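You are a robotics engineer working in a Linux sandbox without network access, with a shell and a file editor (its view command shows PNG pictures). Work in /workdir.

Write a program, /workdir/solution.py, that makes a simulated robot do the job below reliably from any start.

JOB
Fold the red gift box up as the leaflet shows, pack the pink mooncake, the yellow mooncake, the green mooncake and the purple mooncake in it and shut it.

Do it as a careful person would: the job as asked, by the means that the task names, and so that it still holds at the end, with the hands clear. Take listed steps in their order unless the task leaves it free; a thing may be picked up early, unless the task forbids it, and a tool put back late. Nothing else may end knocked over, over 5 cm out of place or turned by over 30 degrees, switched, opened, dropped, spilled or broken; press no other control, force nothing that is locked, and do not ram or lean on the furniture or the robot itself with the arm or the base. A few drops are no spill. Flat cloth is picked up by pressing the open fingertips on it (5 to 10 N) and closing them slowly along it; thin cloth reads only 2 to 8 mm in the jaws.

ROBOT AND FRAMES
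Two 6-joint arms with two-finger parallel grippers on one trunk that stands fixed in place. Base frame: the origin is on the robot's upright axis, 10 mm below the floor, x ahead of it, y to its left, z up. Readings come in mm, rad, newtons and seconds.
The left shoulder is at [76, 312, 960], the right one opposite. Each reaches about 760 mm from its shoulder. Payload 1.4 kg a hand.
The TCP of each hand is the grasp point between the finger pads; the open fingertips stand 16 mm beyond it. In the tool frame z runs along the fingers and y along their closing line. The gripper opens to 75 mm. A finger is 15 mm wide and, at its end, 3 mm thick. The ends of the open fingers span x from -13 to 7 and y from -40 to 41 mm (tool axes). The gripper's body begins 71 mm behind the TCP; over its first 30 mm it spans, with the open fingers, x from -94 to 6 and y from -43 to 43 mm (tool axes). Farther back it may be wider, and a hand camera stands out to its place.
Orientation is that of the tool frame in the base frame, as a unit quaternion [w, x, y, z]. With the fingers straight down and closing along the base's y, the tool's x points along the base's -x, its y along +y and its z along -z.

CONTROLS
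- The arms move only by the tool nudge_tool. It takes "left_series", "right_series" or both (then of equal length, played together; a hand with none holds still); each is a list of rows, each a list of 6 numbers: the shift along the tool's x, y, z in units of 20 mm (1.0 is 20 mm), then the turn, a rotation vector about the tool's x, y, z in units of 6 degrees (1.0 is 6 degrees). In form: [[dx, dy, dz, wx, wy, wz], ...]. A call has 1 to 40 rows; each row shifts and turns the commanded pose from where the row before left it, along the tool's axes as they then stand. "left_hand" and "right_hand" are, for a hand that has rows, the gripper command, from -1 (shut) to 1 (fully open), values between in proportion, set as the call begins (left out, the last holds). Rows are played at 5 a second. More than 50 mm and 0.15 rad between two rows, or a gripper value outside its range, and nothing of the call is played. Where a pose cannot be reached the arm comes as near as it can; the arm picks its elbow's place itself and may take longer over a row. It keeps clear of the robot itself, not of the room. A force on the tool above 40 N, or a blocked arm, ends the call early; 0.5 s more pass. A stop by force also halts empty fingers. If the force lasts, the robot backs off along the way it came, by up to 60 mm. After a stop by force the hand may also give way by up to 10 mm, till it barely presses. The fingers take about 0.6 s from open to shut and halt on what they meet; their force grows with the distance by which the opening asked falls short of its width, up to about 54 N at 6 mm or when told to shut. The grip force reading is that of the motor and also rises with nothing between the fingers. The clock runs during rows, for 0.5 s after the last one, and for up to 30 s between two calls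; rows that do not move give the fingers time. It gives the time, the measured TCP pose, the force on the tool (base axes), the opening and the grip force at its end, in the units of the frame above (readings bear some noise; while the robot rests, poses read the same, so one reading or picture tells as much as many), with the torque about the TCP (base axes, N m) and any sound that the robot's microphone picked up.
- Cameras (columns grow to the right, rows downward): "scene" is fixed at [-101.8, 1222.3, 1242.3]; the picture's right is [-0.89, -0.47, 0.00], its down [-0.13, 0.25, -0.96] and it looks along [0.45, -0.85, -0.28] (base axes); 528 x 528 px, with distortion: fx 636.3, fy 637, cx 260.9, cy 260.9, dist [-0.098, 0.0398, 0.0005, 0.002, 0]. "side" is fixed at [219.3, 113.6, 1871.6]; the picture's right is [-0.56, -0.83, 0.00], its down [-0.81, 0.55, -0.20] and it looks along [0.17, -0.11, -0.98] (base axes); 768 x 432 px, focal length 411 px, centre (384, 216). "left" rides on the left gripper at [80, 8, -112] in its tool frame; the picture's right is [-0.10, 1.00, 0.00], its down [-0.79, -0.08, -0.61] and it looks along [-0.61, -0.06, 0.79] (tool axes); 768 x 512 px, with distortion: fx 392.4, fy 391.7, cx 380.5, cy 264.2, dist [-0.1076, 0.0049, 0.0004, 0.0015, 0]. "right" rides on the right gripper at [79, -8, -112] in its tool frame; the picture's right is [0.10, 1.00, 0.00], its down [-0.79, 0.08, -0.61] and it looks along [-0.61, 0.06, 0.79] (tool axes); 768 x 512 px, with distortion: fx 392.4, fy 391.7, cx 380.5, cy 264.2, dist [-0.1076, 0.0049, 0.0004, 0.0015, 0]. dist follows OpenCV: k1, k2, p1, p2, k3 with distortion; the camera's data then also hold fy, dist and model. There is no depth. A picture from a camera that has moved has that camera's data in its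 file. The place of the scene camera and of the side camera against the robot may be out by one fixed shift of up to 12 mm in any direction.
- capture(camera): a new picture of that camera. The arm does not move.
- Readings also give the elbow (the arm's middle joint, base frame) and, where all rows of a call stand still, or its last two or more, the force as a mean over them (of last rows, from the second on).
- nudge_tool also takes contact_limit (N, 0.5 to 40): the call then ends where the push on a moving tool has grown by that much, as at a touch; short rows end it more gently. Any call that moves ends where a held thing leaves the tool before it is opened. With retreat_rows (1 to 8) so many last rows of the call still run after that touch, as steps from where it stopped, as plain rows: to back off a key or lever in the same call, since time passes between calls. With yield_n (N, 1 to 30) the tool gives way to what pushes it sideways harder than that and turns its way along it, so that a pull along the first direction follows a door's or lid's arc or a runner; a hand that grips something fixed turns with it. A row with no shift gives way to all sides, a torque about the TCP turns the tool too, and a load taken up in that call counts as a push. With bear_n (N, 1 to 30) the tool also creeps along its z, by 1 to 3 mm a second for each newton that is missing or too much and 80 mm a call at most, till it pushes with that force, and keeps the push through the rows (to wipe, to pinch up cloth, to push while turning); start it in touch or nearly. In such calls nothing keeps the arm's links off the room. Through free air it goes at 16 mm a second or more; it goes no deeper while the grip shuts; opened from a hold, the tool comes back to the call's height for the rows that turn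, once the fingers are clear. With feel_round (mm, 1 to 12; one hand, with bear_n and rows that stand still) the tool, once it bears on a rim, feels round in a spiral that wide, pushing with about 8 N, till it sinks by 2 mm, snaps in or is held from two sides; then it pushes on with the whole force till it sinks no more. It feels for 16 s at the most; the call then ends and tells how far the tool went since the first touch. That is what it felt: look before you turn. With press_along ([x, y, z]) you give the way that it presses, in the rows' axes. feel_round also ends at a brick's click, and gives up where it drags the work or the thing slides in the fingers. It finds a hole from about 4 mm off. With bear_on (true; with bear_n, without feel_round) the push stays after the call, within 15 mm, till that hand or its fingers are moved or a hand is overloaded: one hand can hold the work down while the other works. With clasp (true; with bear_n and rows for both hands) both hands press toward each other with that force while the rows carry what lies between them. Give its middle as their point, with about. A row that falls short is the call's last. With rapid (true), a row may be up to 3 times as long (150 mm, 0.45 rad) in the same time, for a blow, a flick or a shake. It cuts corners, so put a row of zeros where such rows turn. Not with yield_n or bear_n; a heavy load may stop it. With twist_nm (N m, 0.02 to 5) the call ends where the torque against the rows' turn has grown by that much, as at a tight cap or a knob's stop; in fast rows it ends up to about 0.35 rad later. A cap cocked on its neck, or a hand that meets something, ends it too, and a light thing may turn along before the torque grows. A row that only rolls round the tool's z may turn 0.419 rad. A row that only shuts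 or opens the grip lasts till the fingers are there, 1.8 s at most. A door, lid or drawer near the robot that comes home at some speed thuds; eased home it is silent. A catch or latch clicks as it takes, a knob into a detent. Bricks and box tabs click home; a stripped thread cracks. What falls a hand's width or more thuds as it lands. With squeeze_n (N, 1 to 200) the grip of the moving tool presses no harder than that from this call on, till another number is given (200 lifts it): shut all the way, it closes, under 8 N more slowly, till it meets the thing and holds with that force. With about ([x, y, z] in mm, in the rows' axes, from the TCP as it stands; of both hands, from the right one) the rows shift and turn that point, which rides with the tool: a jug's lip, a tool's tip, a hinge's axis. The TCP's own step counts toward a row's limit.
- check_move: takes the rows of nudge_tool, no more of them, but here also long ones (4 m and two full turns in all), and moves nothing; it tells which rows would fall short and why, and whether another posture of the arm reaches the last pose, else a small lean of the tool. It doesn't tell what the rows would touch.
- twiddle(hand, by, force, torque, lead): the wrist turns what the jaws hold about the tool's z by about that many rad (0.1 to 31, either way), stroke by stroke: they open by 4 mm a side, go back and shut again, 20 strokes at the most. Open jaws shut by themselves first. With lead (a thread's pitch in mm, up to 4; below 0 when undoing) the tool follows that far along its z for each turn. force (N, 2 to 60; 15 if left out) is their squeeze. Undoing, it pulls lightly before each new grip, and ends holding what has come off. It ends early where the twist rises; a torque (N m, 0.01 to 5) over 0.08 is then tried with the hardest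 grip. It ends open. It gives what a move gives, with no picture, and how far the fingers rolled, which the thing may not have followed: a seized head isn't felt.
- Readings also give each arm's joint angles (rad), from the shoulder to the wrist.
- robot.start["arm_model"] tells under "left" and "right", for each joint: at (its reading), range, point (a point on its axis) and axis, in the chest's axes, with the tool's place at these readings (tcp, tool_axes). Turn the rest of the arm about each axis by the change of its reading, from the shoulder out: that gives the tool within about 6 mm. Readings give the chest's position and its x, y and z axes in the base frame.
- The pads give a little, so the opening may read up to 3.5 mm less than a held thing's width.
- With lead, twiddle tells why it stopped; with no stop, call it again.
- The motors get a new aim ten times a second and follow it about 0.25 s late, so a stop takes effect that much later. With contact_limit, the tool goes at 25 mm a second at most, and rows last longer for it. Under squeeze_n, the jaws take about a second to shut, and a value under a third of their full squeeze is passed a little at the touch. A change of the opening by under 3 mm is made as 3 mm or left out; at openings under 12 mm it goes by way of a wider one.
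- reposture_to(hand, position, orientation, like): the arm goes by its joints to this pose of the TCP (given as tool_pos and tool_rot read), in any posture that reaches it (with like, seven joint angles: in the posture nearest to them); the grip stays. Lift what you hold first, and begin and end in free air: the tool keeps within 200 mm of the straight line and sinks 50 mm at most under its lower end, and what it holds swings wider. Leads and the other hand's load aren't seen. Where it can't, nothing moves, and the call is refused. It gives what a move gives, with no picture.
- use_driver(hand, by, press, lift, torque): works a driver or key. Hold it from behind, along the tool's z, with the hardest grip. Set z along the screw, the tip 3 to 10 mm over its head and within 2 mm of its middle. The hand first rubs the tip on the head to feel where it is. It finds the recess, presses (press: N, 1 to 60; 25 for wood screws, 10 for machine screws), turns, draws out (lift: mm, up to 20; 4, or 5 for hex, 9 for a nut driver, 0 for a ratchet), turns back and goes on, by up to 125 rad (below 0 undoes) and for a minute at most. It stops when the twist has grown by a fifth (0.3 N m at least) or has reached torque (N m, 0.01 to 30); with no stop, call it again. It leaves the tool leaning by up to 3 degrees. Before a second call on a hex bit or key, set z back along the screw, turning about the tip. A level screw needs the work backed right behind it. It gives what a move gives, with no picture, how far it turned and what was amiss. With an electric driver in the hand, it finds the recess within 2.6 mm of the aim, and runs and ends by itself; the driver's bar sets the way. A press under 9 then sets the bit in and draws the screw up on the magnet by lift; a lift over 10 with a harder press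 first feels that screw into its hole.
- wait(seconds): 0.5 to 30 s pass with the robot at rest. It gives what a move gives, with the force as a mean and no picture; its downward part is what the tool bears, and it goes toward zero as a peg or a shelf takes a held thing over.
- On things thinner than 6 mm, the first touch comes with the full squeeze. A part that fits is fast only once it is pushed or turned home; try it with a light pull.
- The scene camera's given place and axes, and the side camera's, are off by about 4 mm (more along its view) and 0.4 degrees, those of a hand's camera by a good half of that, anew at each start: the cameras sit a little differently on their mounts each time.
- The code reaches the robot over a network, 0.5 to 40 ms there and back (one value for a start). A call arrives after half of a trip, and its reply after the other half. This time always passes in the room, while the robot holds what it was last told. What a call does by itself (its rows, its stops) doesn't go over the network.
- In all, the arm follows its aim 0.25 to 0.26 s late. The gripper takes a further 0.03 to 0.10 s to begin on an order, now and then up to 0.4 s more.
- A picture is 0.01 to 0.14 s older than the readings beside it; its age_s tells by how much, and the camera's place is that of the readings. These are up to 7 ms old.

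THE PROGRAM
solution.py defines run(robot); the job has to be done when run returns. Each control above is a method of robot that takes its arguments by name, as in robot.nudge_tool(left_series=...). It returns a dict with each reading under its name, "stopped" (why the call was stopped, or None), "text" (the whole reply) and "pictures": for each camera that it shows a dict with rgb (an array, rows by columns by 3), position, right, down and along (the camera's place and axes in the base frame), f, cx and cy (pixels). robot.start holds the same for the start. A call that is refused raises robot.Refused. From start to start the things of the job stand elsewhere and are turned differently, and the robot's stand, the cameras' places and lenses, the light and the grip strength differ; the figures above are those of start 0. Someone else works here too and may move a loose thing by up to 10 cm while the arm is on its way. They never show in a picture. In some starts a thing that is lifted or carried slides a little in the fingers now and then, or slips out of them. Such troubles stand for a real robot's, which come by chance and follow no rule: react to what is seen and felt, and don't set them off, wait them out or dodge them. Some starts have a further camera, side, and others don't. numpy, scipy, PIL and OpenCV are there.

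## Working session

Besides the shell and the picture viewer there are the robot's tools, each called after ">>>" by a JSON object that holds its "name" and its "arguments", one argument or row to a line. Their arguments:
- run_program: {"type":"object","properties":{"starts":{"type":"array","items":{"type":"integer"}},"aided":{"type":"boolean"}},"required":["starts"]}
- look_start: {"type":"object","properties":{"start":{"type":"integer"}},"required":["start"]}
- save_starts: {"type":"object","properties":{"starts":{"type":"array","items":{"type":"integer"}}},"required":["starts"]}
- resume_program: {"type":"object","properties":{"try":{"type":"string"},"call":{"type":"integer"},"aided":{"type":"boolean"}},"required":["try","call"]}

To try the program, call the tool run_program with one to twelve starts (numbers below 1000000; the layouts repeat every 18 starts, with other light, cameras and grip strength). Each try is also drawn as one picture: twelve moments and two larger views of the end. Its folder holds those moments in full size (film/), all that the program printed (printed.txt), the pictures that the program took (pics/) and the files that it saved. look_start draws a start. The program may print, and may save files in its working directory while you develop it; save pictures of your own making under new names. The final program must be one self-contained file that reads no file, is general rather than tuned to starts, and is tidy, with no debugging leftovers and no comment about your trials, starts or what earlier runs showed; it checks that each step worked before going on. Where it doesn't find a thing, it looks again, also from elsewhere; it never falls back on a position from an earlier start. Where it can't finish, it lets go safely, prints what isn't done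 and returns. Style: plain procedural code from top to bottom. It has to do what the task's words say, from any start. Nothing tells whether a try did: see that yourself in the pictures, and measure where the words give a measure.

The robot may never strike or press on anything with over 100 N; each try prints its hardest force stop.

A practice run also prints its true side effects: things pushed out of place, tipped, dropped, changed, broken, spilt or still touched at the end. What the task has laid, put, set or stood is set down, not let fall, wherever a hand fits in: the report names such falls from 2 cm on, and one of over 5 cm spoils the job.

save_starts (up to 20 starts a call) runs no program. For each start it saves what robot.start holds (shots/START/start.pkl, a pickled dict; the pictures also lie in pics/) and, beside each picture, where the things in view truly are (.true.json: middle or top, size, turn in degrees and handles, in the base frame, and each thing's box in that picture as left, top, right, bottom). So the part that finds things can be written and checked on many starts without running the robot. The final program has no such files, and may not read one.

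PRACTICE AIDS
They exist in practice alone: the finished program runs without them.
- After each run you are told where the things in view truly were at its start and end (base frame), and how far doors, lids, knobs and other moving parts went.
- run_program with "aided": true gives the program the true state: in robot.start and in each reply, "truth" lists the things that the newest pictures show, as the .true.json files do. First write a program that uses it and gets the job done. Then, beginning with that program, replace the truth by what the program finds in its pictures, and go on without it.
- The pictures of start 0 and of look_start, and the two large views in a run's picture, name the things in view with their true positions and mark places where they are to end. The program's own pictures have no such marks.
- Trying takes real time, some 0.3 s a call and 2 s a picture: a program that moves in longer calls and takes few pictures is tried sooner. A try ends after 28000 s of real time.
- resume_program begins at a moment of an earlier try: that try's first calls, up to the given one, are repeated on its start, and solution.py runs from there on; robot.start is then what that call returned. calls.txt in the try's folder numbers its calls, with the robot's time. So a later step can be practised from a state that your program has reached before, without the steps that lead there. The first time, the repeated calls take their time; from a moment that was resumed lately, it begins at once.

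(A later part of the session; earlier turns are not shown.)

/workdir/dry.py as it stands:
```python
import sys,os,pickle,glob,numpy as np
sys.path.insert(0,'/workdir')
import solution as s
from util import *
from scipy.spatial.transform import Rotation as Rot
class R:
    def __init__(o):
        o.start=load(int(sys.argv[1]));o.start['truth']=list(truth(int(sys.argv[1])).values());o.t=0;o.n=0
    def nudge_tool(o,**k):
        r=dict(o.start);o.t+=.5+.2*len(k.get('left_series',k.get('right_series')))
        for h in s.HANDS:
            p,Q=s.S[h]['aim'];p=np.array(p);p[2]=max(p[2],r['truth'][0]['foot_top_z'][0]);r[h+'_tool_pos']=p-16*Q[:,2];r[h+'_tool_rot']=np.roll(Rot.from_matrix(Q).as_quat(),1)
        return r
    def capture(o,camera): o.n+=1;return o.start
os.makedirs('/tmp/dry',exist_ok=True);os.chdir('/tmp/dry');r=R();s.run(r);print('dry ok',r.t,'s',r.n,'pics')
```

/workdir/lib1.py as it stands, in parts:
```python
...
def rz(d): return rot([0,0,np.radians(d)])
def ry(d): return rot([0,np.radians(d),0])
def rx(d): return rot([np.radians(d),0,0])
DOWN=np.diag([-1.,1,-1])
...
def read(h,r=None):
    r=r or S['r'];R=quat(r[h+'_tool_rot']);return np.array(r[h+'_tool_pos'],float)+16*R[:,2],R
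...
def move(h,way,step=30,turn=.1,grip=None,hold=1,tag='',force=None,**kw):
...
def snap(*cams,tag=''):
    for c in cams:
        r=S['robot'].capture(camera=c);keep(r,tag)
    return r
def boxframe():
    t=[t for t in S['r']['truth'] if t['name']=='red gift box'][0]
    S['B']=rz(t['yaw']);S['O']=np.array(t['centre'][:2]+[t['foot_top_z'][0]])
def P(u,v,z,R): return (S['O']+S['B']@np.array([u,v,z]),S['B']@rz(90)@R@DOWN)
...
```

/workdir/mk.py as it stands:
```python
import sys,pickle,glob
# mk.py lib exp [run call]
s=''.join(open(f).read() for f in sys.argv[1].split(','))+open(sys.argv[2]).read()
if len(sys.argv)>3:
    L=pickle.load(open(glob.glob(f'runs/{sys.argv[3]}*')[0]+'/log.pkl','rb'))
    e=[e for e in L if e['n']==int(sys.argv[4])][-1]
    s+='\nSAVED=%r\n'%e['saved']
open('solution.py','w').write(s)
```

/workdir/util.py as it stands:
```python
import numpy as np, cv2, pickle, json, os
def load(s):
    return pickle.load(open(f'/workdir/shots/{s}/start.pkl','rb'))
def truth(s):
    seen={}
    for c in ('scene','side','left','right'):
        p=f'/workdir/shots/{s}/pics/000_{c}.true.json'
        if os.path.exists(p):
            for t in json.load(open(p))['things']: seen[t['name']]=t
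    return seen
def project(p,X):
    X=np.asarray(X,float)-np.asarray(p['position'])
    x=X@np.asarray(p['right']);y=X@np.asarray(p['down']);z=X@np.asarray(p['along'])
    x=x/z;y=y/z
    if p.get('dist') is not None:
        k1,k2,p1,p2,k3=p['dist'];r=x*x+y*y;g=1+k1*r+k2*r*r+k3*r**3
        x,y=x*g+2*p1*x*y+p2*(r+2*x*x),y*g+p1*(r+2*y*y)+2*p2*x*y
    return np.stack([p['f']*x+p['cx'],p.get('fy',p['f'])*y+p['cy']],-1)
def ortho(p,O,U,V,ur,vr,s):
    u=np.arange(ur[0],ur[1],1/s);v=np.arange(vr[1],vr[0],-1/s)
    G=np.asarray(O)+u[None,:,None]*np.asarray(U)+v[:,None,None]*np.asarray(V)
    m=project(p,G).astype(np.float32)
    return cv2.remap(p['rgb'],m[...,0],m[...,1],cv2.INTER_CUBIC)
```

```bash
cd /workdir; cat > exp/e5.py <<'E'
def main(robot):
    h='right';off=np.array([0,2.,0]);G=-1
    def Q(u,v,z,t):
        p,R=P(u,v,z,rx(t)@ry(-8));return p-R@off,R
    v=85;t=12;u=137;z=-1
    arc=lambda a,r,t:Q(u-59+r*np.cos(np.radians(a)),v,z+r*np.sin(np.radians(a)),t)
    def push(a,hold=1):
        move(h,[arc(b,42,22) for b in np.linspace(70,a,6)],step=15,hold=hold)
        move(h,[arc(b,42,22) for b in np.linspace(a,80,4)]+[Q(125,v,42,22)],step=25)
    move(h,[Q(130,v,80,22),Q(125,v,42,22)])
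    push(130)
    push(130,50)
    push(155)
    push(175)
    push(200)
    push(200,20)
    move(h,[],hold=30)
    move(h,[Q(125,v,75,10),Q(40,v,75,0),Q(40,v,45,0)])
    for uu in (100,125):
        move(h,[Q(uu,v,35,-5)],step=15)
        move(h,[Q(50,v,45,0)])
    snap('scene')
E
python3 mk.py lib1.py exp/e5.py 011 27; python3 dry.py 2
```

```text
dry ok 59.8 s 1 pics
```

>>> {"name": "resume_program", "arguments": {
  "try": "011_start2",
  "call": 27,
  "aided": true
}}

```text
start 2: the program ran to its end; ended at 105 s after 21 calls; force stops 0; side effects: giftbox is still touched; picture: runs/012_start2/film.png
truly, at the start (base frame, mm): red gift box middle [308.0, 19.0, 747.0], turned -83.0 degrees; pink mooncake middle [507.0, -232.0, 758.0], turned -104.0 degrees; red gift box inside top [312.0, 19.0, 749.0], turned -83.0 degrees; yellow mooncake middle [612.0, -121.0, 758.0], turned -147.0 degrees; green mooncake middle [393.0, 332.0, 758.0], turned -173.0 degrees; purple mooncake middle [520.0, 343.0, 758.0], turned 131.0 degrees; red gift box right wall top middle [326.0, -130.0, 747.0], turned to 0.0 degrees (shut 90.0, open 0.0); red gift box right outer wall middle [322.0, -98.0, 747.0], turned to 0.0 degrees (shut 90.0, open 0.0); red gift box right inner wall middle [330.0, -161.0, 747.0], turned to 0.0 degrees (shut 90.0, open 0.0); red gift box left inner wall middle [285.0, 199.0, 747.0], turned to 0.0 degrees (shut 90.0, open 0.0); red gift box left wall top middle [289.0, 168.0, 747.0], turned to 0.0 degrees (shut 90.0, open 0.0); red gift box right front ear middle [231.0, -105.0, 747.0], turned to -0.0 degrees (shut 90.0, open 0.0); red gift box left back ear middle [385.0, 143.0, 747.0], turned to 0.0 degrees (shut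 90.0, open 0.0); red gift box left outer wall middle [293.0, 136.0, 747.0], turned to 0.0 degrees (shut 90.0, open 0.0); red gift box right back ear middle [413.0, -82.0, 747.0], turned to 0.0 degrees (shut 90.0, open 0.0); red gift box front wall middle [216.0, 7.0, 747.0], turned to 0.0 degrees (shut 90.0, open 0.0)
truly, at the end (base frame, mm): red gift box middle [308.0, 19.0, 747.0], turned -83.0 degrees; pink mooncake middle [507.0, -232.0, 758.0], turned -104.0 degrees; red gift box inside top [312.0, 19.0, 749.0], turned -83.0 degrees; yellow mooncake middle [612.0, -121.0, 758.0], turned -147.0 degrees; green mooncake middle [393.0, 332.0, 758.0], turned -173.0 degrees; purple mooncake middle [520.0, 343.0, 758.0], turned 131.0 degrees; red gift box right back ear middle [411.0, -68.0, 772.0], turned to 60.3 degrees (shut 90.0, open 0.0); red gift box left outer wall middle [292.0, 135.0, 747.0], turned to 0.0 degrees (shut 90.0, open 0.0); red gift box back wall middle [400.0, 31.0, 747.0], turned to 0.0 degrees (shut 90.0, open 0.0); red gift box left wall top middle [288.0, 167.0, 747.0], turned to -0.0 degrees (shut 90.0, open 0.0); red gift box left back ear middle [384.0, 143.0, 747.0], turned to 0.0 degrees (shut 90.0, open 0.0); red gift box left front ear middle [202.0, 119.0, 747.0], turned to 0.0 degrees (shut 90.0, open 0.0); red gift box right outer wall middle [323.0, -98.0, 747.0], turned to 0.0 degrees (shut 90.0, open 0.0); red gift box front wall middle [216.0, 7.0, 747.0], turned to 0.0 degrees (shut 90.0, open 0.0); red gift box left inner wall middle [284.0, 199.0, 747.0], turned to -0.0 degrees (shut 90.0, open 0.0); red gift box right lid wing middle [505.0, -55.0, 747.0], turned to 0.0 degrees (shut 90.0, open 0.0)
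truly, parts that move: red gift box right wall top turns from 90 (shut) to 0 (open) degrees: 0 at the start, 0 to 0 on the way, -0 at the end; red gift box right outer wall turns from 90 (shut) to 0 (open) degrees: 0 at the start, 0 to 0 on the way, 0 at the end; red gift box right inner wall turns from 90 (shut) to 0 (open) degrees: 0 at the start, 0 to 0 on the way, -0 at the end; red gift box left inner wall turns from 90 (shut) to 0 (open) degrees: 0 at the start, 0 to 0 on the way, -0 at the end; red gift box left wall top turns from 90 (shut) to 0 (open) degrees: 0 at the start, 0 to 0 on the way, -0 at the end; red gift box right front ear turns from 90 (shut) to 0 (open) degrees: -0 at the start, -0 to -0 on the way, -0 at the end; red gift box left back ear turns from 90 (shut) to 0 (open) degrees: 0 at the start, 0 to 0 on the way, 0 at the end; red gift box left outer wall turns from 90 (shut) to 0 (open) degrees: 0 at the start, 0 to 0 on the way, 0 at the end
```

```bash
cd /workdir; ./o | sed 's/B308,19,747 y-83 t0//' | head -60
```

```text
runs/012_start2
28  r (127 85 41) e (2.0 -0.5 -1.3) F (-0 1 2) g0.0    RBE=62.1
29  r (53 85 30) e (3.4 0.2 2.0) F (1 -3 1) g0.0    RBE=126
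30  r (127 85 41) e (1.6 0.3 -1.0) F (-1 2 -1) g0.0    RBE=66.3
32  r (53 85 30) e (3.2 0.5 1.1) F (3 -3 1) g0.0    RBE=127
33  r (127 85 41) e (1.1 1.3 -0.9) F (-0 3 -0) g0.0    RBE=75.3
34  r (42 85 16) e (2.1 0.4 2.4) F (1 -2 1) g0.0    RBE=157
35  r (127 85 41) e (1.5 1.4 -0.2) F (-1 3 -1) g0.0    RBE=82.5
36  r (38 85 2) e (3.3 -0.3 7.9) F (4 -5 5) g0.0    RBE=172
37  r (127 85 41) e (1.0 0.4 -1.6) F (-1 3 -0) g0.0    RBE=91.2
38  r (40 85 -16) e (1.8 -0.5 23.8) F (4 -2 14) g0.0    RBE=172
39  r (127 85 41) e (1.6 1.3 -1.6) F (-1 3 -1) g0.0    RBE=97.1
40  r (40 85 -16) e (1.2 -0.2 23.8) F (4 -2 13) g0.0    RBE=172
41  r (127 85 41) e (1.1 2.4 -0.9) F (-1 3 -1) g0.0    RBE=103
42  r (127 85 41) e (1.0 2.1 -0.8) F (-1 3 -2) g0.0    RBE=103
43  r (42 85 45) e (-0.7 -2.0 1.5) F (1 -0 1) g0.0    RBE=103
44  r (102 85 35) e (-1.5 0.5 -0.8) F (-3 3 -1) g0.0    RBE=47
45  r (52 85 45) e (-1.6 0.8 2.2) F (3 -4 -0) g0.0    RBE=79.1
46  r (127 85 35) e (-0.2 1.0 -1.4) F (-2 3 -0) g0.0    RBE=28.4
47  r (52 85 45) e (-1.6 0.7 2.3) F (2 -2 0) g0.0    RBE=60.3
```

```bash
cd /workdir
cat > exp/e6.py <<'E'
def main(robot):
    boxframe()
    for h,s in (('left',-1),('right',1)):
        move(h,[([230,-420*s,950],DOWN)],grip=-1,step=45,hold=0)
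    snap('side','scene',tag='clear')
    for h,s in (('right',1),('left',-1)):
        def Q(u,v,z,yaw,side,out): return P(u*s,v,z,rx(side*s)@ry(-out)@rz(yaw*s))
        for p in [(200,-20,170,0,0,0),(60,0,170,40,0,0),(40,120,120,10,15,25),(120,80,60,-20,40,5),(130,60,60,-60,45,0),(180,0,50,0,5,0),(40,-100,50,90,25,0),(30,-30,50,90,0,25),(60,0,50,0,-10,0),(50,0,25,0,20,10)]:
            move(h,[Q(*p)],step=45,turn=.13)
            snap(h)
        move(h,[Q(50,0,-8,0,20,10)],step=5,tag='touch');snap(h)
        move(h,[read(h)]*2,force=(0,0,-15),tag='press');snap(h)
        move(h,[Q(50,0,30,0,20,10),Q(225,0,25,0,5,0)],force=(0,0,0))
        move(h,[Q(225,0,-10,0,5,0)],step=5,tag='touch');snap(h)
        move(h,[Q(225,0,100,0,5,0),([230,-420*s,950],DOWN)],step=45,hold=0)
E
python3 mk.py lib1.py exp/e6.py; python3 dry.py 12; python3 dry.py 6;python3 dry.py 15
```

```text
dry ok 69.8 s 28 pics
Traceback (most recent call last):
  File "/workdir/dry.py", line 15, in <module>
    os.makedirs('/tmp/dry',exist_ok=True);os.chdir('/tmp/dry');r=R();s.run(r);print('dry ok',r.t,'s',r.n,'pics')
                                                                     ~~~~~^^^
  File "/workdir/solution.py", line 109, in run
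    try: main(robot)
         ~~~~^^^^^^^
  File "/workdir/solution.py", line 119, in main
    move(h,[Q(*p)],step=45,turn=.13)
    ~~~~^^^^^^^^^^^^^^^^^^^^^^^^^^^^
  File "/workdir/solution.py", line 89, in move
    rr=rows(h,way or [S[h]['aim']],step,turn,force)+[[0.]*6]*hold
       ~~~~^^^^^^^^^^^^^^^^^^^^^^^^^^^^^^^^^^^^^^^^
  File "/workdir/solution.py", line 78, in rows
    if e>0: raise Exception('IK %s %.2f %s'%(h,e,fmt(q,2)))
            ^^^^^^^^^^^^^^^^^^^^^^^^^^^^^^^^^^^^^^^^^^^^^^^
Exception: IK left 0.11 (0.70 1.10 0.40 1.64 1.57 0.27)
Traceback (most recent call last):
  File "/workdir/dry.py", line 15, in <module>
    os.makedirs('/tmp/dry',exist_ok=True);os.chdir('/tmp/dry');r=R();s.run(r);print('dry ok',r.t,'s',r.n,'pics')
                                                                     ~~~~~^^^
  File "/workdir/solution.py", line 109, in run
    try: main(robot)
         ~~~~^^^^^^^
  File "/workdir/solution.py", line 119, in main
    move(h,[Q(*p)],step=45,turn=.13)
    ~~~~^^^^^^^^^^^^^^^^^^^^^^^^^^^^
  File "/workdir/solution.py", line 89, in move
    rr=rows(h,way or [S[h]['aim']],step,turn,force)+[[0.]*6]*hold
       ~~~~^^^^^^^^^^^^^^^^^^^^^^^^^^^^^^^^^^^^^^^^
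  File "/workdir/solution.py", line 78, in rows
    if e>0: raise Exception('IK %s %.2f %s'%(h,e,fmt(q,2)))
            ^^^^^^^^^^^^^^^^^^^^^^^^^^^^^^^^^^^^^^^^^^^^^^^
Exception: IK left 0.00 (0.59 0.99 0.61 1.54 1.57 -0.07)
```

```bash
cd /workdir && ls -la && cat lib1.py
```

```text
total 84
drwxr-xr-x  8 agent agent 4096 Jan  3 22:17 .
drwxr-xr-x 22 root  root  4096 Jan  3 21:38 ..
-rw-r--r--  1 agent agent  784 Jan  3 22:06 dry.py
drwxr-xr-x  2 agent agent 4096 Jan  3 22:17 exp
-rw-r--r--  1 agent agent 1311 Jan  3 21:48 kin.py
-rw-r--r--  1 agent agent 2438 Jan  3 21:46 lib0.py
-rw-r--r--  1 agent agent 5560 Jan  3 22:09 lib1.py
-rw-r--r--  1 agent agent  875 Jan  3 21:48 m.py
-rw-r--r--  1 agent agent  350 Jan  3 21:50 mk.py
-rwxr-xr-x  1 agent agent  111 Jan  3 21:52 o
drwxr-xr-x  2 agent agent 4096 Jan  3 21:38 pics
drwxr-xr-x 13 agent agent 4096 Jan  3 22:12 runs
drwxr-xr-x 20 agent agent 4096 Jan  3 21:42 shots
-rw-r--r--  1 agent agent 6479 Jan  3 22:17 solution.py
drwxr-xr-x  3 agent agent 4096 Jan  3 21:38 start0
-rw-r--r--  1 agent agent 1135 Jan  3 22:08 t.py
-rw-r--r--  1 agent agent 1043 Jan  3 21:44 util.py
drwxr-xr-x  2 agent agent 4096 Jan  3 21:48 v
import numpy as np, cv2, pickle, time
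from scipy.spatial.transform import Rotation as Rot
np.set_printoptions(precision=2,suppress=True,linewidth=200)
S={}
HANDS=('left','right')
JI=[0,1,3,4,5,6]
KP=np.array([80,80,80,40,15,15.])
LAG=np.array([7,20,14,10,16,13])/1000;SAG=np.array([0,-4,0,0,0,0])/1000
def quat(q): return Rot.from_quat([q[1],q[2],q[3],q[0]]).as_matrix()
def rot(w):
    return cv2.Rodrigues(np.asarray(w,float))[0]
def unrot(R): return Rot.from_matrix(R).as_rotvec()
def rz(d): return rot([0,0,np.radians(d)])
def ry(d): return rot([0,np.radians(d),0])
def rx(d): return rot([np.radians(d),0,0])
DOWN=np.diag([-1.,1,-1])
def model(h):
    s=1 if h=='left' else -1
    pt=np.array([[60,0,919.1],[80,0,960],[80,0,1224],[325,0,1284],[364.5,0,1210],[324.95,0,1174.7]])+[0,300*s,0]
    ax=np.array([[0,0,-s],[0,1,0],[0,1,0],[0,1,0],[s,0,0],[0,0,s]],float)
    rng=np.array([[-2.58309,3.01942],[-1.53589,2.05949],[.03491,3.05433],[-1.53589,1.53589],[.03491,3.10669],[-2.05949,2.05949]])
    return dict(at=np.array([0,0,1,1,1,0])*np.pi/2,rng=rng,pt=pt,ax=ax,p=np.array([280.96,299.94*s,1043.71-16]),R=DOWN)
M={h:model(h) for h in HANDS}
def fk(h,q,jac=False):
    m=M[h];R=np.eye(3);t=np.zeros(3);A=[];P=[]
    for i in range(6):
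        A.append(R@m['ax'][i]);P.append(R@m['pt'][i]+t)
        r=rot(m['ax'][i]*(q[i]-m['at'][i]));t=t+R@(m['pt'][i]-r@m['pt'][i]);R=R@r
    p=R@m['p']+t
    if jac:
        A=np.array(A);P=np.array(P)
        return p,R@m['R'],np.vstack([np.cross(A,p-P).T,A.T]),P,A
    return p,R@m['R']
def ik(h,p,R,q=None):
    s=1 if h=='left' else -1
    W=p+R@[-44,0,-182.3]-[60,300*s,960]
    az=np.arctan2(W[1],W[0]);A=rot([0,0,-az])@R@DOWN
    th=np.arctan2(A[0,2],A[2,2]);ph=-np.arcsin(np.clip(A[1,2],-1,1));ps=np.arctan2(A[1,0],A[1,1])
    x=np.hypot(W[0],W[1])-20+74*np.sin(th);z=W[2]+74*np.cos(th)
    d=np.hypot(x,z);l=np.hypot(245,60)
    bend=np.arccos(np.clip((d*d-264**2-l*l)/(2*264*l),-1,1))
    q2=np.arctan2(x,z)-np.arctan2(l*np.sin(bend),264+l*np.cos(bend));q3=bend+np.arctan2(60,245)
    q=np.array([-s*az,q2,q3,np.pi+th-q2-q3,np.pi/2+s*ph,s*ps])
    lo,hi=M[h]['rng'].T
    return q,-min((q-lo).min(),(hi-q).min(),(510-d)/100)
def read(h,r=None):
    r=r or S['r'];R=quat(r[h+'_tool_rot']);return np.array(r[h+'_tool_pos'],float)+16*R[:,2],R
def joints(h,r=None):
    r=r or S['r'];return ik(h,*read(h,r),np.array(r[h+'_joint angles'])[JI])[0]
def init(robot,saved=None):
    S['robot']=robot;S['r']=robot.start;S['log']=[];S['n']=0
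    for h in HANDS: S[h]=dict(cmd=read(h),aim=read(h),q=joints(h),lead=np.zeros(6),F=np.zeros(3))
    if saved: S.update(pickle.loads(saved))
    keep(robot.start,'start',0)
def say(*a):
    with open('out.txt','a') as f: print(*a,file=f)
def short(n): return ''.join(w[0] for w in n.replace('red gift box ','').split()).upper()
def state(r=None):
    r=r or S['r'];o=[]
    for t in r.get('truth',[]):
        if t['name']=='red gift box': o.append('B%d,%d,%d y%d t%d'%(*t['centre'],t['yaw'],t['tilt']))
        if 'now' in t and abs(t['now'])>0: o.append('%s=%.3g'%(short(t['name']),t['now']))
    return ' '.join(sorted(o))
def keep(r,tag='',n=1):
    S['n']+=n
    S['log'].append(dict(r,tag=tag,n=S['n'],saved=pickle.dumps({k:v for k,v in S.items() if k not in('robot','log','r')})))
def dump(): pickle.dump(S['log'],open('log.pkl','wb'))
def fmt(v,d=0): return '('+' '.join(('%.'+str(d)+'f')%x for x in v)+')'
def rows(h,way,step,turn,force):
    a=S[h];p,R=a['aim'];poses=[]
    for q,Q in way:
        q=np.asarray(q,float);w=unrot(R.T@Q)
        n=max(1,int(np.ceil(max(np.linalg.norm(q-p)/step,np.linalg.norm(w)/turn))))
        poses+=[(p+(q-p)*i/n,R@rot(w*i/n)) for i in range(1,n+1)];p,R=q,Q
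    out=[];F0=a['F'];F1=F0 if force is None else np.array(force,float)
    for i,(p,R) in enumerate(poses):
        q,e=ik(h,p,R,a['q'])
        if e>0: raise Exception('IK %s %.2f %s'%(h,e,fmt(q,2)))
        a['lead']=np.clip(a['lead']+(q-a['q'])*8,-LAG,LAG);a['q']=q;a['aim']=(p,R)
        a['F']=F0+(F1-F0)*(i+1)/len(poses)
        c,C=fk(h,q+SAG+a['lead']+fk(h,q,True)[2][:3].T@a['F']/1000/KP)
        b,B=a['cmd'];a['cmd']=(c,C)
        d=(c-16*C[:,2])-(b-16*B[:,2]);w=unrot(B.T@C)
        n=int(max(np.linalg.norm(d)/48,np.linalg.norm(w)/.145))+1
        for k in range(n):
            out.append([float(x) for x in np.r_[B.T@d/20/n,np.degrees(w/n)/6]]);B=B@rot(w/n)
    return out
def move(h,way,step=30,turn=.1,grip=None,hold=1,tag='',force=None,**kw):
    rr=rows(h,way or [S[h]['aim']],step,turn,force)+[[0.]*6]*hold
    if grip is not None: kw[h+'_hand']=grip
    for i in range(0,len(rr),40):
        S['r']=r=S['robot'].nudge_tool(**{h+'_series':rr[i:i+40]},**kw)
        keep(r,tag)
        if r['stopped']: raise Exception(r['stopped'])
    p,R=read(h);B=S.get('B',np.eye(3));O=S.get('O',np.zeros(3))
    say(S['n'],tag,h[0],fmt(B.T@(S[h]['aim'][0]-O)),'e',fmt(B.T@(p-S[h]['aim'][0]),1),'F',fmt(B.T@r[h+'_contact_force']),'g%.1f'%r[h+'_finger_gap'],r['stopped'] or '',[l for l in r['text'].split('\n') if 'sound' in l or 'heard' in l] or '',state())
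    return r
def snap(*cams,tag=''):
    for c in cams:
        r=S['robot'].capture(camera=c);keep(r,tag)
    return r
def boxframe():
    t=[t for t in S['r']['truth'] if t['name']=='red gift box'][0]
    S['B']=rz(t['yaw']);S['O']=np.array(t['centre'][:2]+[t['foot_top_z'][0]])
def P(u,v,z,R): return (S['O']+S['B']@np.array([u,v,z]),S['B']@rz(90)@R@DOWN)
def V(u,v,z): return S['B']@np.array([u,v,z],float)
def run(robot):
    init(robot,globals().get('SAVED'))
    try: main(robot)
    finally: dump()
```

```bash
cd /workdir && cat exp/e6.py && cat mk.py dry.py m.py util.py && ls exp runs tries 2>/dev/null
```

```text
def main(robot):
    boxframe()
    for h,s in (('left',-1),('right',1)):
        move(h,[([230,-420*s,950],DOWN)],grip=-1,step=45,hold=0)
    snap('side','scene',tag='clear')
    for h,s in (('right',1),('left',-1)):
        def Q(u,v,z,yaw,side,out): return P(u*s,v,z,rx(side*s)@ry(-out)@rz(yaw*s))
        for p in [(200,-20,170,0,0,0),(60,0,170,40,0,0),(40,120,120,10,15,25),(120,80,60,-20,40,5),(130,60,60,-60,45,0),(180,0,50,0,5,0),(40,-100,50,90,25,0),(30,-30,50,90,0,25),(60,0,50,0,-10,0),(50,0,25,0,20,10)]:
            move(h,[Q(*p)],step=45,turn=.13)
            snap(h)
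        move(h,[Q(50,0,-8,0,20,10)],step=5,tag='touch');snap(h)
        move(h,[read(h)]*2,force=(0,0,-15),tag='press');snap(h)
        move(h,[Q(50,0,30,0,20,10),Q(225,0,25,0,5,0)],force=(0,0,0))
        move(h,[Q(225,0,-10,0,5,0)],step=5,tag='touch');snap(h)
        move(h,[Q(225,0,100,0,5,0),([230,-420*s,950],DOWN)],step=45,hold=0)
import sys,pickle,glob
# mk.py lib exp [run call]
s=''.join(open(f).read() for f in sys.argv[1].split(','))+open(sys.argv[2]).read()
if len(sys.argv)>3:
    L=pickle.load(open(glob.glob(f'runs/{sys.argv[3]}*')[0]+'/log.pkl','rb'))
    e=[e for e in L if e['n']==int(sys.argv[4])][-1]
    s+='\nSAVED=%r\n'%e['saved']
open('solution.py','w').write(s)
import sys,os,pickle,glob,numpy as np
sys.path.insert(0,'/workdir')
import solution as s
from util import *
from scipy.spatial.transform import Rotation as Rot
class R:
    def __init__(o):
        o.start=load(int(sys.argv[1]));o.start['truth']=list(truth(int(sys.argv[1])).values());o.t=0;o.n=0
    def nudge_tool(o,**k):
        r=dict(o.start);o.t+=.5+.2*len(k.get('left_series',k.get('right_series')))
        for h in s.HANDS:
            p,Q=s.S[h]['aim'];p=np.array(p);p[2]=max(p[2],r['truth'][0]['foot_top_z'][0]);r[h+'_tool_pos']=p-16*Q[:,2];r[h+'_tool_rot']=np.roll(Rot.from_matrix(Q).as_quat(),1)
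        return r
    def capture(o,camera): o.n+=1;return o.start
os.makedirs('/tmp/dry',exist_ok=True);os.chdir('/tmp/dry');r=R();s.run(r);print('dry ok',r.t,'s',r.n,'pics')
import sys,glob,cv2,numpy as np,os
# m.py [run] [filter] [cols] [height] [from] [to]
a=sys.argv[1:]+[None]*6
run=sorted(glob.glob('runs/*'))[-1] if a[0] in(None,'-') else sorted(glob.glob(f'runs/{a[0]}*'))[-1]
fs=[f for f in sorted(glob.glob(run+'/pics/*.png')) if '/000_' not in f and any(k in os.path.basename(f) for k in (a[1] or '_').split(','))]
fs=fs[int(a[4] or 0):int(a[5] or 999)]
H=int(a[3] or 400);W=int(H*1.3);C=int(a[2] or 3);ims=[]
for f in fs:
    im=cv2.imread(f);s=min(H/im.shape[0],W/im.shape[1]);im=cv2.resize(im,None,fx=s,fy=s,interpolation=cv2.INTER_AREA)
    o=np.zeros((H,W,3),np.uint8);o[:im.shape[0],:im.shape[1]]=im[:H,:W];cv2.putText(o,os.path.basename(f)[:-4],(3,15),0,.55,(0,255,255),2);ims.append(o)
while len(ims)%C: ims.append(ims[0]*0)
cv2.imwrite('v/m.png',np.vstack([np.hstack(ims[i:i+C]) for i in range(0,len(ims),C)]));print(run,len(fs))
import numpy as np, cv2, pickle, json, os
def load(s):
    return pickle.load(open(f'/workdir/shots/{s}/start.pkl','rb'))
def truth(s):
    seen={}
    for c in ('scene','side','left','right'):
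        p=f'/workdir/shots/{s}/pics/000_{c}.true.json'
        if os.path.exists(p):
            for t in json.load(open(p))['things']: seen[t['name']]=t
    return seen
def project(p,X):
    X=np.asarray(X,float)-np.asarray(p['position'])
    x=X@np.asarray(p['right']);y=X@np.asarray(p['down']);z=X@np.asarray(p['along'])
    x=x/z;y=y/z
    if p.get('dist') is not None:
        k1,k2,p1,p2,k3=p['dist'];r=x*x+y*y;g=1+k1*r+k2*r*r+k3*r**3
        x,y=x*g+2*p1*x*y+p2*(r+2*x*x),y*g+p1*(r+2*y*y)+2*p2*x*y
    return np.stack([p['f']*x+p['cx'],p.get('fy',p['f'])*y+p['cy']],-1)
def ortho(p,O,U,V,ur,vr,s):
    u=np.arange(ur[0],ur[1],1/s);v=np.arange(vr[1],vr[0],-1/s)
    G=np.asarray(O)+u[None,:,None]*np.asarray(U)+v[:,None,None]*np.asarray(V)
    m=project(p,G).astype(np.float32)
    return cv2.remap(p['rgb'],m[...,0],m[...,1],cv2.INTER_CUBIC)
exp:
e1.py
e2.py
e3.py
e4.py
e5.py
e6.py

runs:
002_start2
003_start2
004_start2
005_start2
006_start2
007_start2
008_start2
009_start2
010_start2
011_start2
012_start2
```

>>> {"name": "run_program", "arguments": {
  "starts": [12,2],
  "aided": true
}}

```text
start 12: the program ran to its end; ended at 72 s after 60 calls; force stops 0; side effects: none; picture: runs/013_start12/film.png
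truly, at the start (base frame, mm): red gift box middle [325.0, -49.0, 751.0], turned -95.0 degrees; pink mooncake middle [542.0, -263.0, 761.0], turned -159.0 degrees; red gift box inside top [329.0, -49.0, 752.0], turned -95.0 degrees; yellow mooncake middle [437.0, -266.0, 761.0], turned -117.0 degrees; green mooncake middle [521.0, 348.0, 761.0], turned -92.0 degrees; purple mooncake middle [374.0, 293.0, 761.0], turned -5.0 degrees; red gift box right outer wall middle [314.0, -166.0, 751.0], turned to 0.0 degrees (shut 90.0, open 0.0); red gift box right wall top middle [311.0, -198.0, 751.0], turned to 0.0 degrees (shut 90.0, open 0.0); red gift box right front ear middle [223.0, -153.0, 751.0], turned to -0.0 degrees (shut 90.0, open 0.0); red gift box right back ear middle [406.0, -171.0, 751.0], turned to 0.0 degrees (shut 90.0, open 0.0); red gift box right inner wall middle [308.0, -230.0, 751.0], turned to 0.0 degrees (shut 90.0, open 0.0); red gift box front wall middle [233.0, -40.0, 751.0], turned to 0.0 degrees (shut 90.0, open 0.0); red gift box back wall middle [418.0, -58.0, 751.0], turned to -0.0 degrees (shut 90.0, open 0.0); red gift box left inner wall middle [342.0, 132.0, 751.0], turned to 0.0 degrees (shut 90.0, open 0.0); red gift box left wall top middle [339.0, 100.0, 751.0], turned to 0.0 degrees (shut 90.0, open 0.0); red gift box left outer wall middle [336.0, 68.0, 751.0], turned to 0.0 degrees (shut 90.0, open 0.0)
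truly, at the end (base frame, mm): red gift box middle [323.0, -46.0, 751.0], turned -96.0 degrees; pink mooncake middle [542.0, -263.0, 761.0], turned -159.0 degrees; red gift box inside top [327.0, -46.0, 752.0], turned -96.0 degrees; yellow mooncake middle [437.0, -266.0, 761.0], turned -117.0 degrees; green mooncake middle [521.0, 348.0, 761.0], turned -92.0 degrees; purple mooncake middle [374.0, 293.0, 761.0], turned -5.0 degrees; red gift box right inner wall middle [305.0, -226.0, 751.0], turned to 0.0 degrees (shut 90.0, open 0.0); red gift box right wall top middle [308.0, -195.0, 751.0], turned to 0.0 degrees (shut 90.0, open 0.0); red gift box right outer wall middle [311.0, -162.0, 751.0], turned to -0.0 degrees (shut 90.0, open 0.0); red gift box right front ear middle [220.0, -149.0, 751.0], turned to 0.0 degrees (shut 90.0, open 0.0); red gift box right back ear middle [403.0, -167.0, 751.0], turned to 0.0 degrees (shut 90.0, open 0.0); red gift box left inner wall middle [341.0, 135.0, 751.0], turned to 0.0 degrees (shut 90.0, open 0.0); red gift box left wall top middle [338.0, 104.0, 751.0], turned to 0.0 degrees (shut 90.0, open 0.0); red gift box left front ear middle [243.0, 76.0, 751.0], turned to 0.0 degrees (shut 90.0, open 0.0); red gift box left outer wall middle [334.0, 71.0, 751.0], turned to 0.0 degrees (shut 90.0, open 0.0); red gift box right lid wing middle [499.0, -162.0, 751.0], turned to 0.0 degrees (shut 90.0, open 0.0)
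truly, parts that move: red gift box right outer wall turns from 90 (shut) to 0 (open) degrees: 0 at the start, 0 to 0 on the way, -0 at the end; red gift box right wall top turns from 90 (shut) to 0 (open) degrees: 0 at the start, 0 to 0 on the way, 0 at the end; red gift box right front ear turns from 90 (shut) to 0 (open) degrees: -0 at the start, -0 to -0 on the way, 0 at the end; red gift box right back ear turns from 90 (shut) to 0 (open) degrees: 0 at the start, 0 to 0 on the way, 0 at the end; red gift box right inner wall turns from 90 (shut) to 0 (open) degrees: 0 at the start, 0 to 0 on the way, 0 at the end; red gift box front wall turns from 90 (shut) to 0 (open) degrees: 0 at the start, 0 to 0 on the way, 0 at the end; red gift box back wall turns from 90 (shut) to 0 (open) degrees: -0 at the start, -0 to -0 on the way, -0 at the end; red gift box left inner wall turns from 90 (shut) to 0 (open) degrees: 0 at the start, 0 to 0 on the way, 0 at the end

start 2: the program ran to its end; ended at 71 s after 60 calls; force stops 0; side effects: none; picture: runs/013_start2/film.png
truly, at the start (base frame, mm): red gift box middle [308.0, 19.0, 747.0], turned -83.0 degrees; pink mooncake middle [507.0, -232.0, 758.0], turned -104.0 degrees; red gift box inside top [312.0, 19.0, 749.0], turned -83.0 degrees; yellow mooncake middle [612.0, -121.0, 758.0], turned -147.0 degrees; green mooncake middle [393.0, 332.0, 758.0], turned -173.0 degrees; purple mooncake middle [520.0, 343.0, 758.0], turned 131.0 degrees; red gift box right wall top middle [326.0, -130.0, 747.0], turned to 0.0 degrees (shut 90.0, open 0.0); red gift box right outer wall middle [322.0, -98.0, 747.0], turned to 0.0 degrees (shut 90.0, open 0.0); red gift box right inner wall middle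 [330.0, -161.0, 747.0], turned to 0.0 degrees (shut 90.0, open 0.0); red gift box left inner wall middle [285.0, 199.0, 747.0], turned to 0.0 degrees (shut 90.0, open 0.0); red gift box left wall top middle [289.0, 168.0, 747.0], turned to 0.0 degrees (shut 90.0, open 0.0); red gift box right front ear middle [231.0, -105.0, 747.0], turned to -0.0 degrees (shut 90.0, open 0.0); red gift box left back ear middle [385.0, 143.0, 747.0], turned to 0.0 degrees (shut 90.0, open 0.0); red gift box left outer wall middle [293.0, 136.0, 747.0], turned to 0.0 degrees (shut 90.0, open 0.0); red gift box right back ear middle [413.0, -82.0, 747.0], turned to 0.0 degrees (shut 90.0, open 0.0); red gift box front wall middle [216.0, 7.0, 747.0], turned to 0.0 degrees (shut 90.0, open 0.0)
truly, at the end (base frame, mm): red gift box middle [305.0, 16.0, 747.0], turned -83.0 degrees; pink mooncake middle [507.0, -232.0, 758.0], turned -104.0 degrees; red gift box inside top [309.0, 17.0, 749.0], turned -83.0 degrees; yellow mooncake middle [612.0, -121.0, 758.0], turned -147.0 degrees; green mooncake middle [393.0, 332.0, 758.0], turned -173.0 degrees; purple mooncake middle [520.0, 343.0, 758.0], turned 131.0 degrees; red gift box left inner wall middle [282.0, 196.0, 747.0], turned to 0.0 degrees (shut 90.0, open 0.0); red gift box left wall top middle [286.0, 165.0, 747.0], turned to 0.0 degrees (shut 90.0, open 0.0); red gift box right inner wall middle [327.0, -164.0, 747.0], turned to -0.0 degrees (shut 90.0, open 0.0); red gift box left outer wall middle [290.0, 133.0, 747.0], turned to 0.0 degrees (shut 90.0, open 0.0); red gift box right wall top middle [323.0, -133.0, 747.0], turned to -0.0 degrees (shut 90.0, open 0.0); red gift box left front ear middle [200.0, 117.0,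 747.0], turned to 0.0 degrees (shut 90.0, open 0.0); red gift box right front ear middle [228.0, -108.0, 747.0], turned to 0.0 degrees (shut 90.0, open 0.0); red gift box left back ear middle [382.0, 140.0, 747.0], turned to 0.0 degrees (shut 90.0, open 0.0); red gift box right outer wall middle [319.0, -101.0, 747.0], turned to 0.0 degrees (shut 90.0, open 0.0); red gift box left lid wing middle [477.0, 137.0, 747.0], turned to 0.0 degrees (shut 90.0, open 0.0)
truly, parts that move: red gift box right wall top turns from 90 (shut) to 0 (open) degrees: 0 at the start, 0 to 0 on the way, -0 at the end; red gift box right outer wall turns from 90 (shut) to 0 (open) degrees: 0 at the start, 0 to 0 on the way, 0 at the end; red gift box right inner wall turns from 90 (shut) to 0 (open) degrees: 0 at the start, 0 to 0 on the way, -0 at the end; red gift box left inner wall turns from 90 (shut) to 0 (open) degrees: 0 at the start, 0 to 0 on the way, 0 at the end; red gift box left wall top turns from 90 (shut) to 0 (open) degrees: 0 at the start, 0 to 0 on the way, 0 at the end; red gift box right front ear turns from 90 (shut) to 0 (open) degrees: -0 at the start, -0 to -0 on the way, 0 at the end; red gift box left back ear turns from 90 (shut) to 0 (open) degrees: 0 at the start, 0 to 0 on the way, 0 at the end; red gift box left outer wall turns from 90 (shut) to 0 (open) degrees: 0 at the start, 0 to 0 on the way, 0 at the end
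```

```bash
cd /workdir && cat runs/013_start12/out.txt | cut -c1-150 && python3 m.py 013_start12 right,side,scene 4 330
```

```text
1  l (-459 -136 201) e (3.0 0.6 -0.6) F (1 -2 -1) g0.0   B325,-49,751 y-95 t0
2  r (378 -62 201) e (-5.3 -0.4 -3.2) F (0 -2 -2) g0.0   B325,-49,751 y-95 t0
5  r (200 -20 170) e (-5.6 -2.8 -1.0) F (1 -3 -2) g0.0   B325,-49,751 y-95 t0
7  r (60 -0 170) e (-3.0 -5.0 -0.7) F (3 -2 -1) g0.0   B325,-49,751 y-95 t0
9  r (40 120 120) e (2.7 -4.2 -0.6) F (-1 0 2) g0.0   B325,-49,751 y-95 t0
11  r (120 80 60) e (1.5 -0.4 -2.0) F (-0 -1 1) g0.0   B325,-49,751 y-95 t0
13  r (130 60 60) e (-0.0 -1.5 -1.5) F (1 0 1) g0.0   B325,-49,751 y-95 t0
15  r (180 -0 50) e (0.2 -0.4 1.6) F (-0 2 -0) g0.0   B325,-49,751 y-95 t0
17  r (40 -100 50) e (0.1 -2.1 0.3) F (-2 2 -1) g0.0   B325,-49,751 y-95 t0
19  r (30 -30 50) e (-1.3 -1.6 -2.5) F (2 -1 1) g0.0   B325,-49,751 y-95 t0
21  r (60 -0 50) e (-1.1 0.5 0.5) F (2 -2 0) g0.0   B325,-49,751 y-95 t0
23  r (50 0 25) e (2.7 -3.8 -0.4) F (-1 1 -1) g0.0   B325,-49,751 y-95 t0
25 touch r (50 0 -8) e (1.0 -4.4 15.7) F (5 -1 17) g0.0   B325,-49,751 y-95 t0
27 press r (51 -4 8) e (1.5 0.1 1.1) F (0 1 10) g0.0   B325,-49,751 y-95 t0
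29  r (225 0 25) e (-0.1 -0.2 -1.7) F (0 -2 0) g0.0   B325,-50,751 y-95 t0
30 touch r (225 0 -10) e (1.5 -3.2 8.4) F (-1 -0 12) g0.0   B325,-50,751 y-95 t0
32  r (378 -62 201) e (1.8 7.4 0.6) F (0 -0 -1) g0.0   B325,-50,751 y-95 t0
33  l (-200 -20 170) e (0.6 -0.5 -1.0) F (-1 -3 -1) g0.0   B325,-50,751 y-95 t0
35  l (-60 0 170) e (-0.3 0.4 0.0) F (-2 -3 -2) g0.0   B325,-50,751 y-95 t0
37  l (-40 120 120) e (-4.3 -1.4 -1.3) F (3 3 0) g0.0   B325,-50,751 y-95 t0
39  l (-120 80 60) e (-2.7 -2.1 -0.8) F (1 0 1) g0.0   B325,-50,751 y-95 t0
41  l (-130 60 60) e (-1.6 0.0 1.2) F (0 0 1) g0.0   B325,-50,751 y-95 t0
43  l (-180 0 50) e (0.2 -0.9 -0.2) F (0 2 -1) g0.0   B325,-50,751 y-95 t0
45  l (-40 -100 50) e (-1.0 -1.3 0.9) F (1 2 -0) g0.0   B325,-50,751 y-95 t0
47  l (-30 -30 50) e (0.9 1.2 -0.5) F (-3 -1 -0) g0.0   B325,-50,751 y-95 t0
49  l (-60 0 50) e (0.4 -0.1 1.1) F (-2 -3 -0) g0.0   B325,-50,751 y-95 t0
51  l (-50 -0 25) e (-3.8 -2.7 -1.4) F (1 2 -0) g0.0   B325,-50,751 y-95 t0
53 touch l (-50 -0 -8) e (-0.1 -2.5 13.3) F (-4 -1 11) g0.0   B325,-51,751 y-95 t0
55 press l (-50 -3 5) e (-2.4 0.7 -0.3) F (-2 1 10) g0.0   B325,-51,751 y-95 t0
57  l (-225 -0 25) e (-2.6 -1.8 -2.6) F (0 -1 -0) g0.0   B323,-46,751 y-96 t0
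58 touch l (-225 -0 -10) e (-2.8 -0.9 9.2) F (1 -0 7) g0.0   B323,-46,751 y-96 t0
60  l (-459 -136 201) e (-2.2 2.5 -0.5) F (1 -1 -1) g0.0   B323,-46,751 y-96 t0
runs/013_start12 15
```

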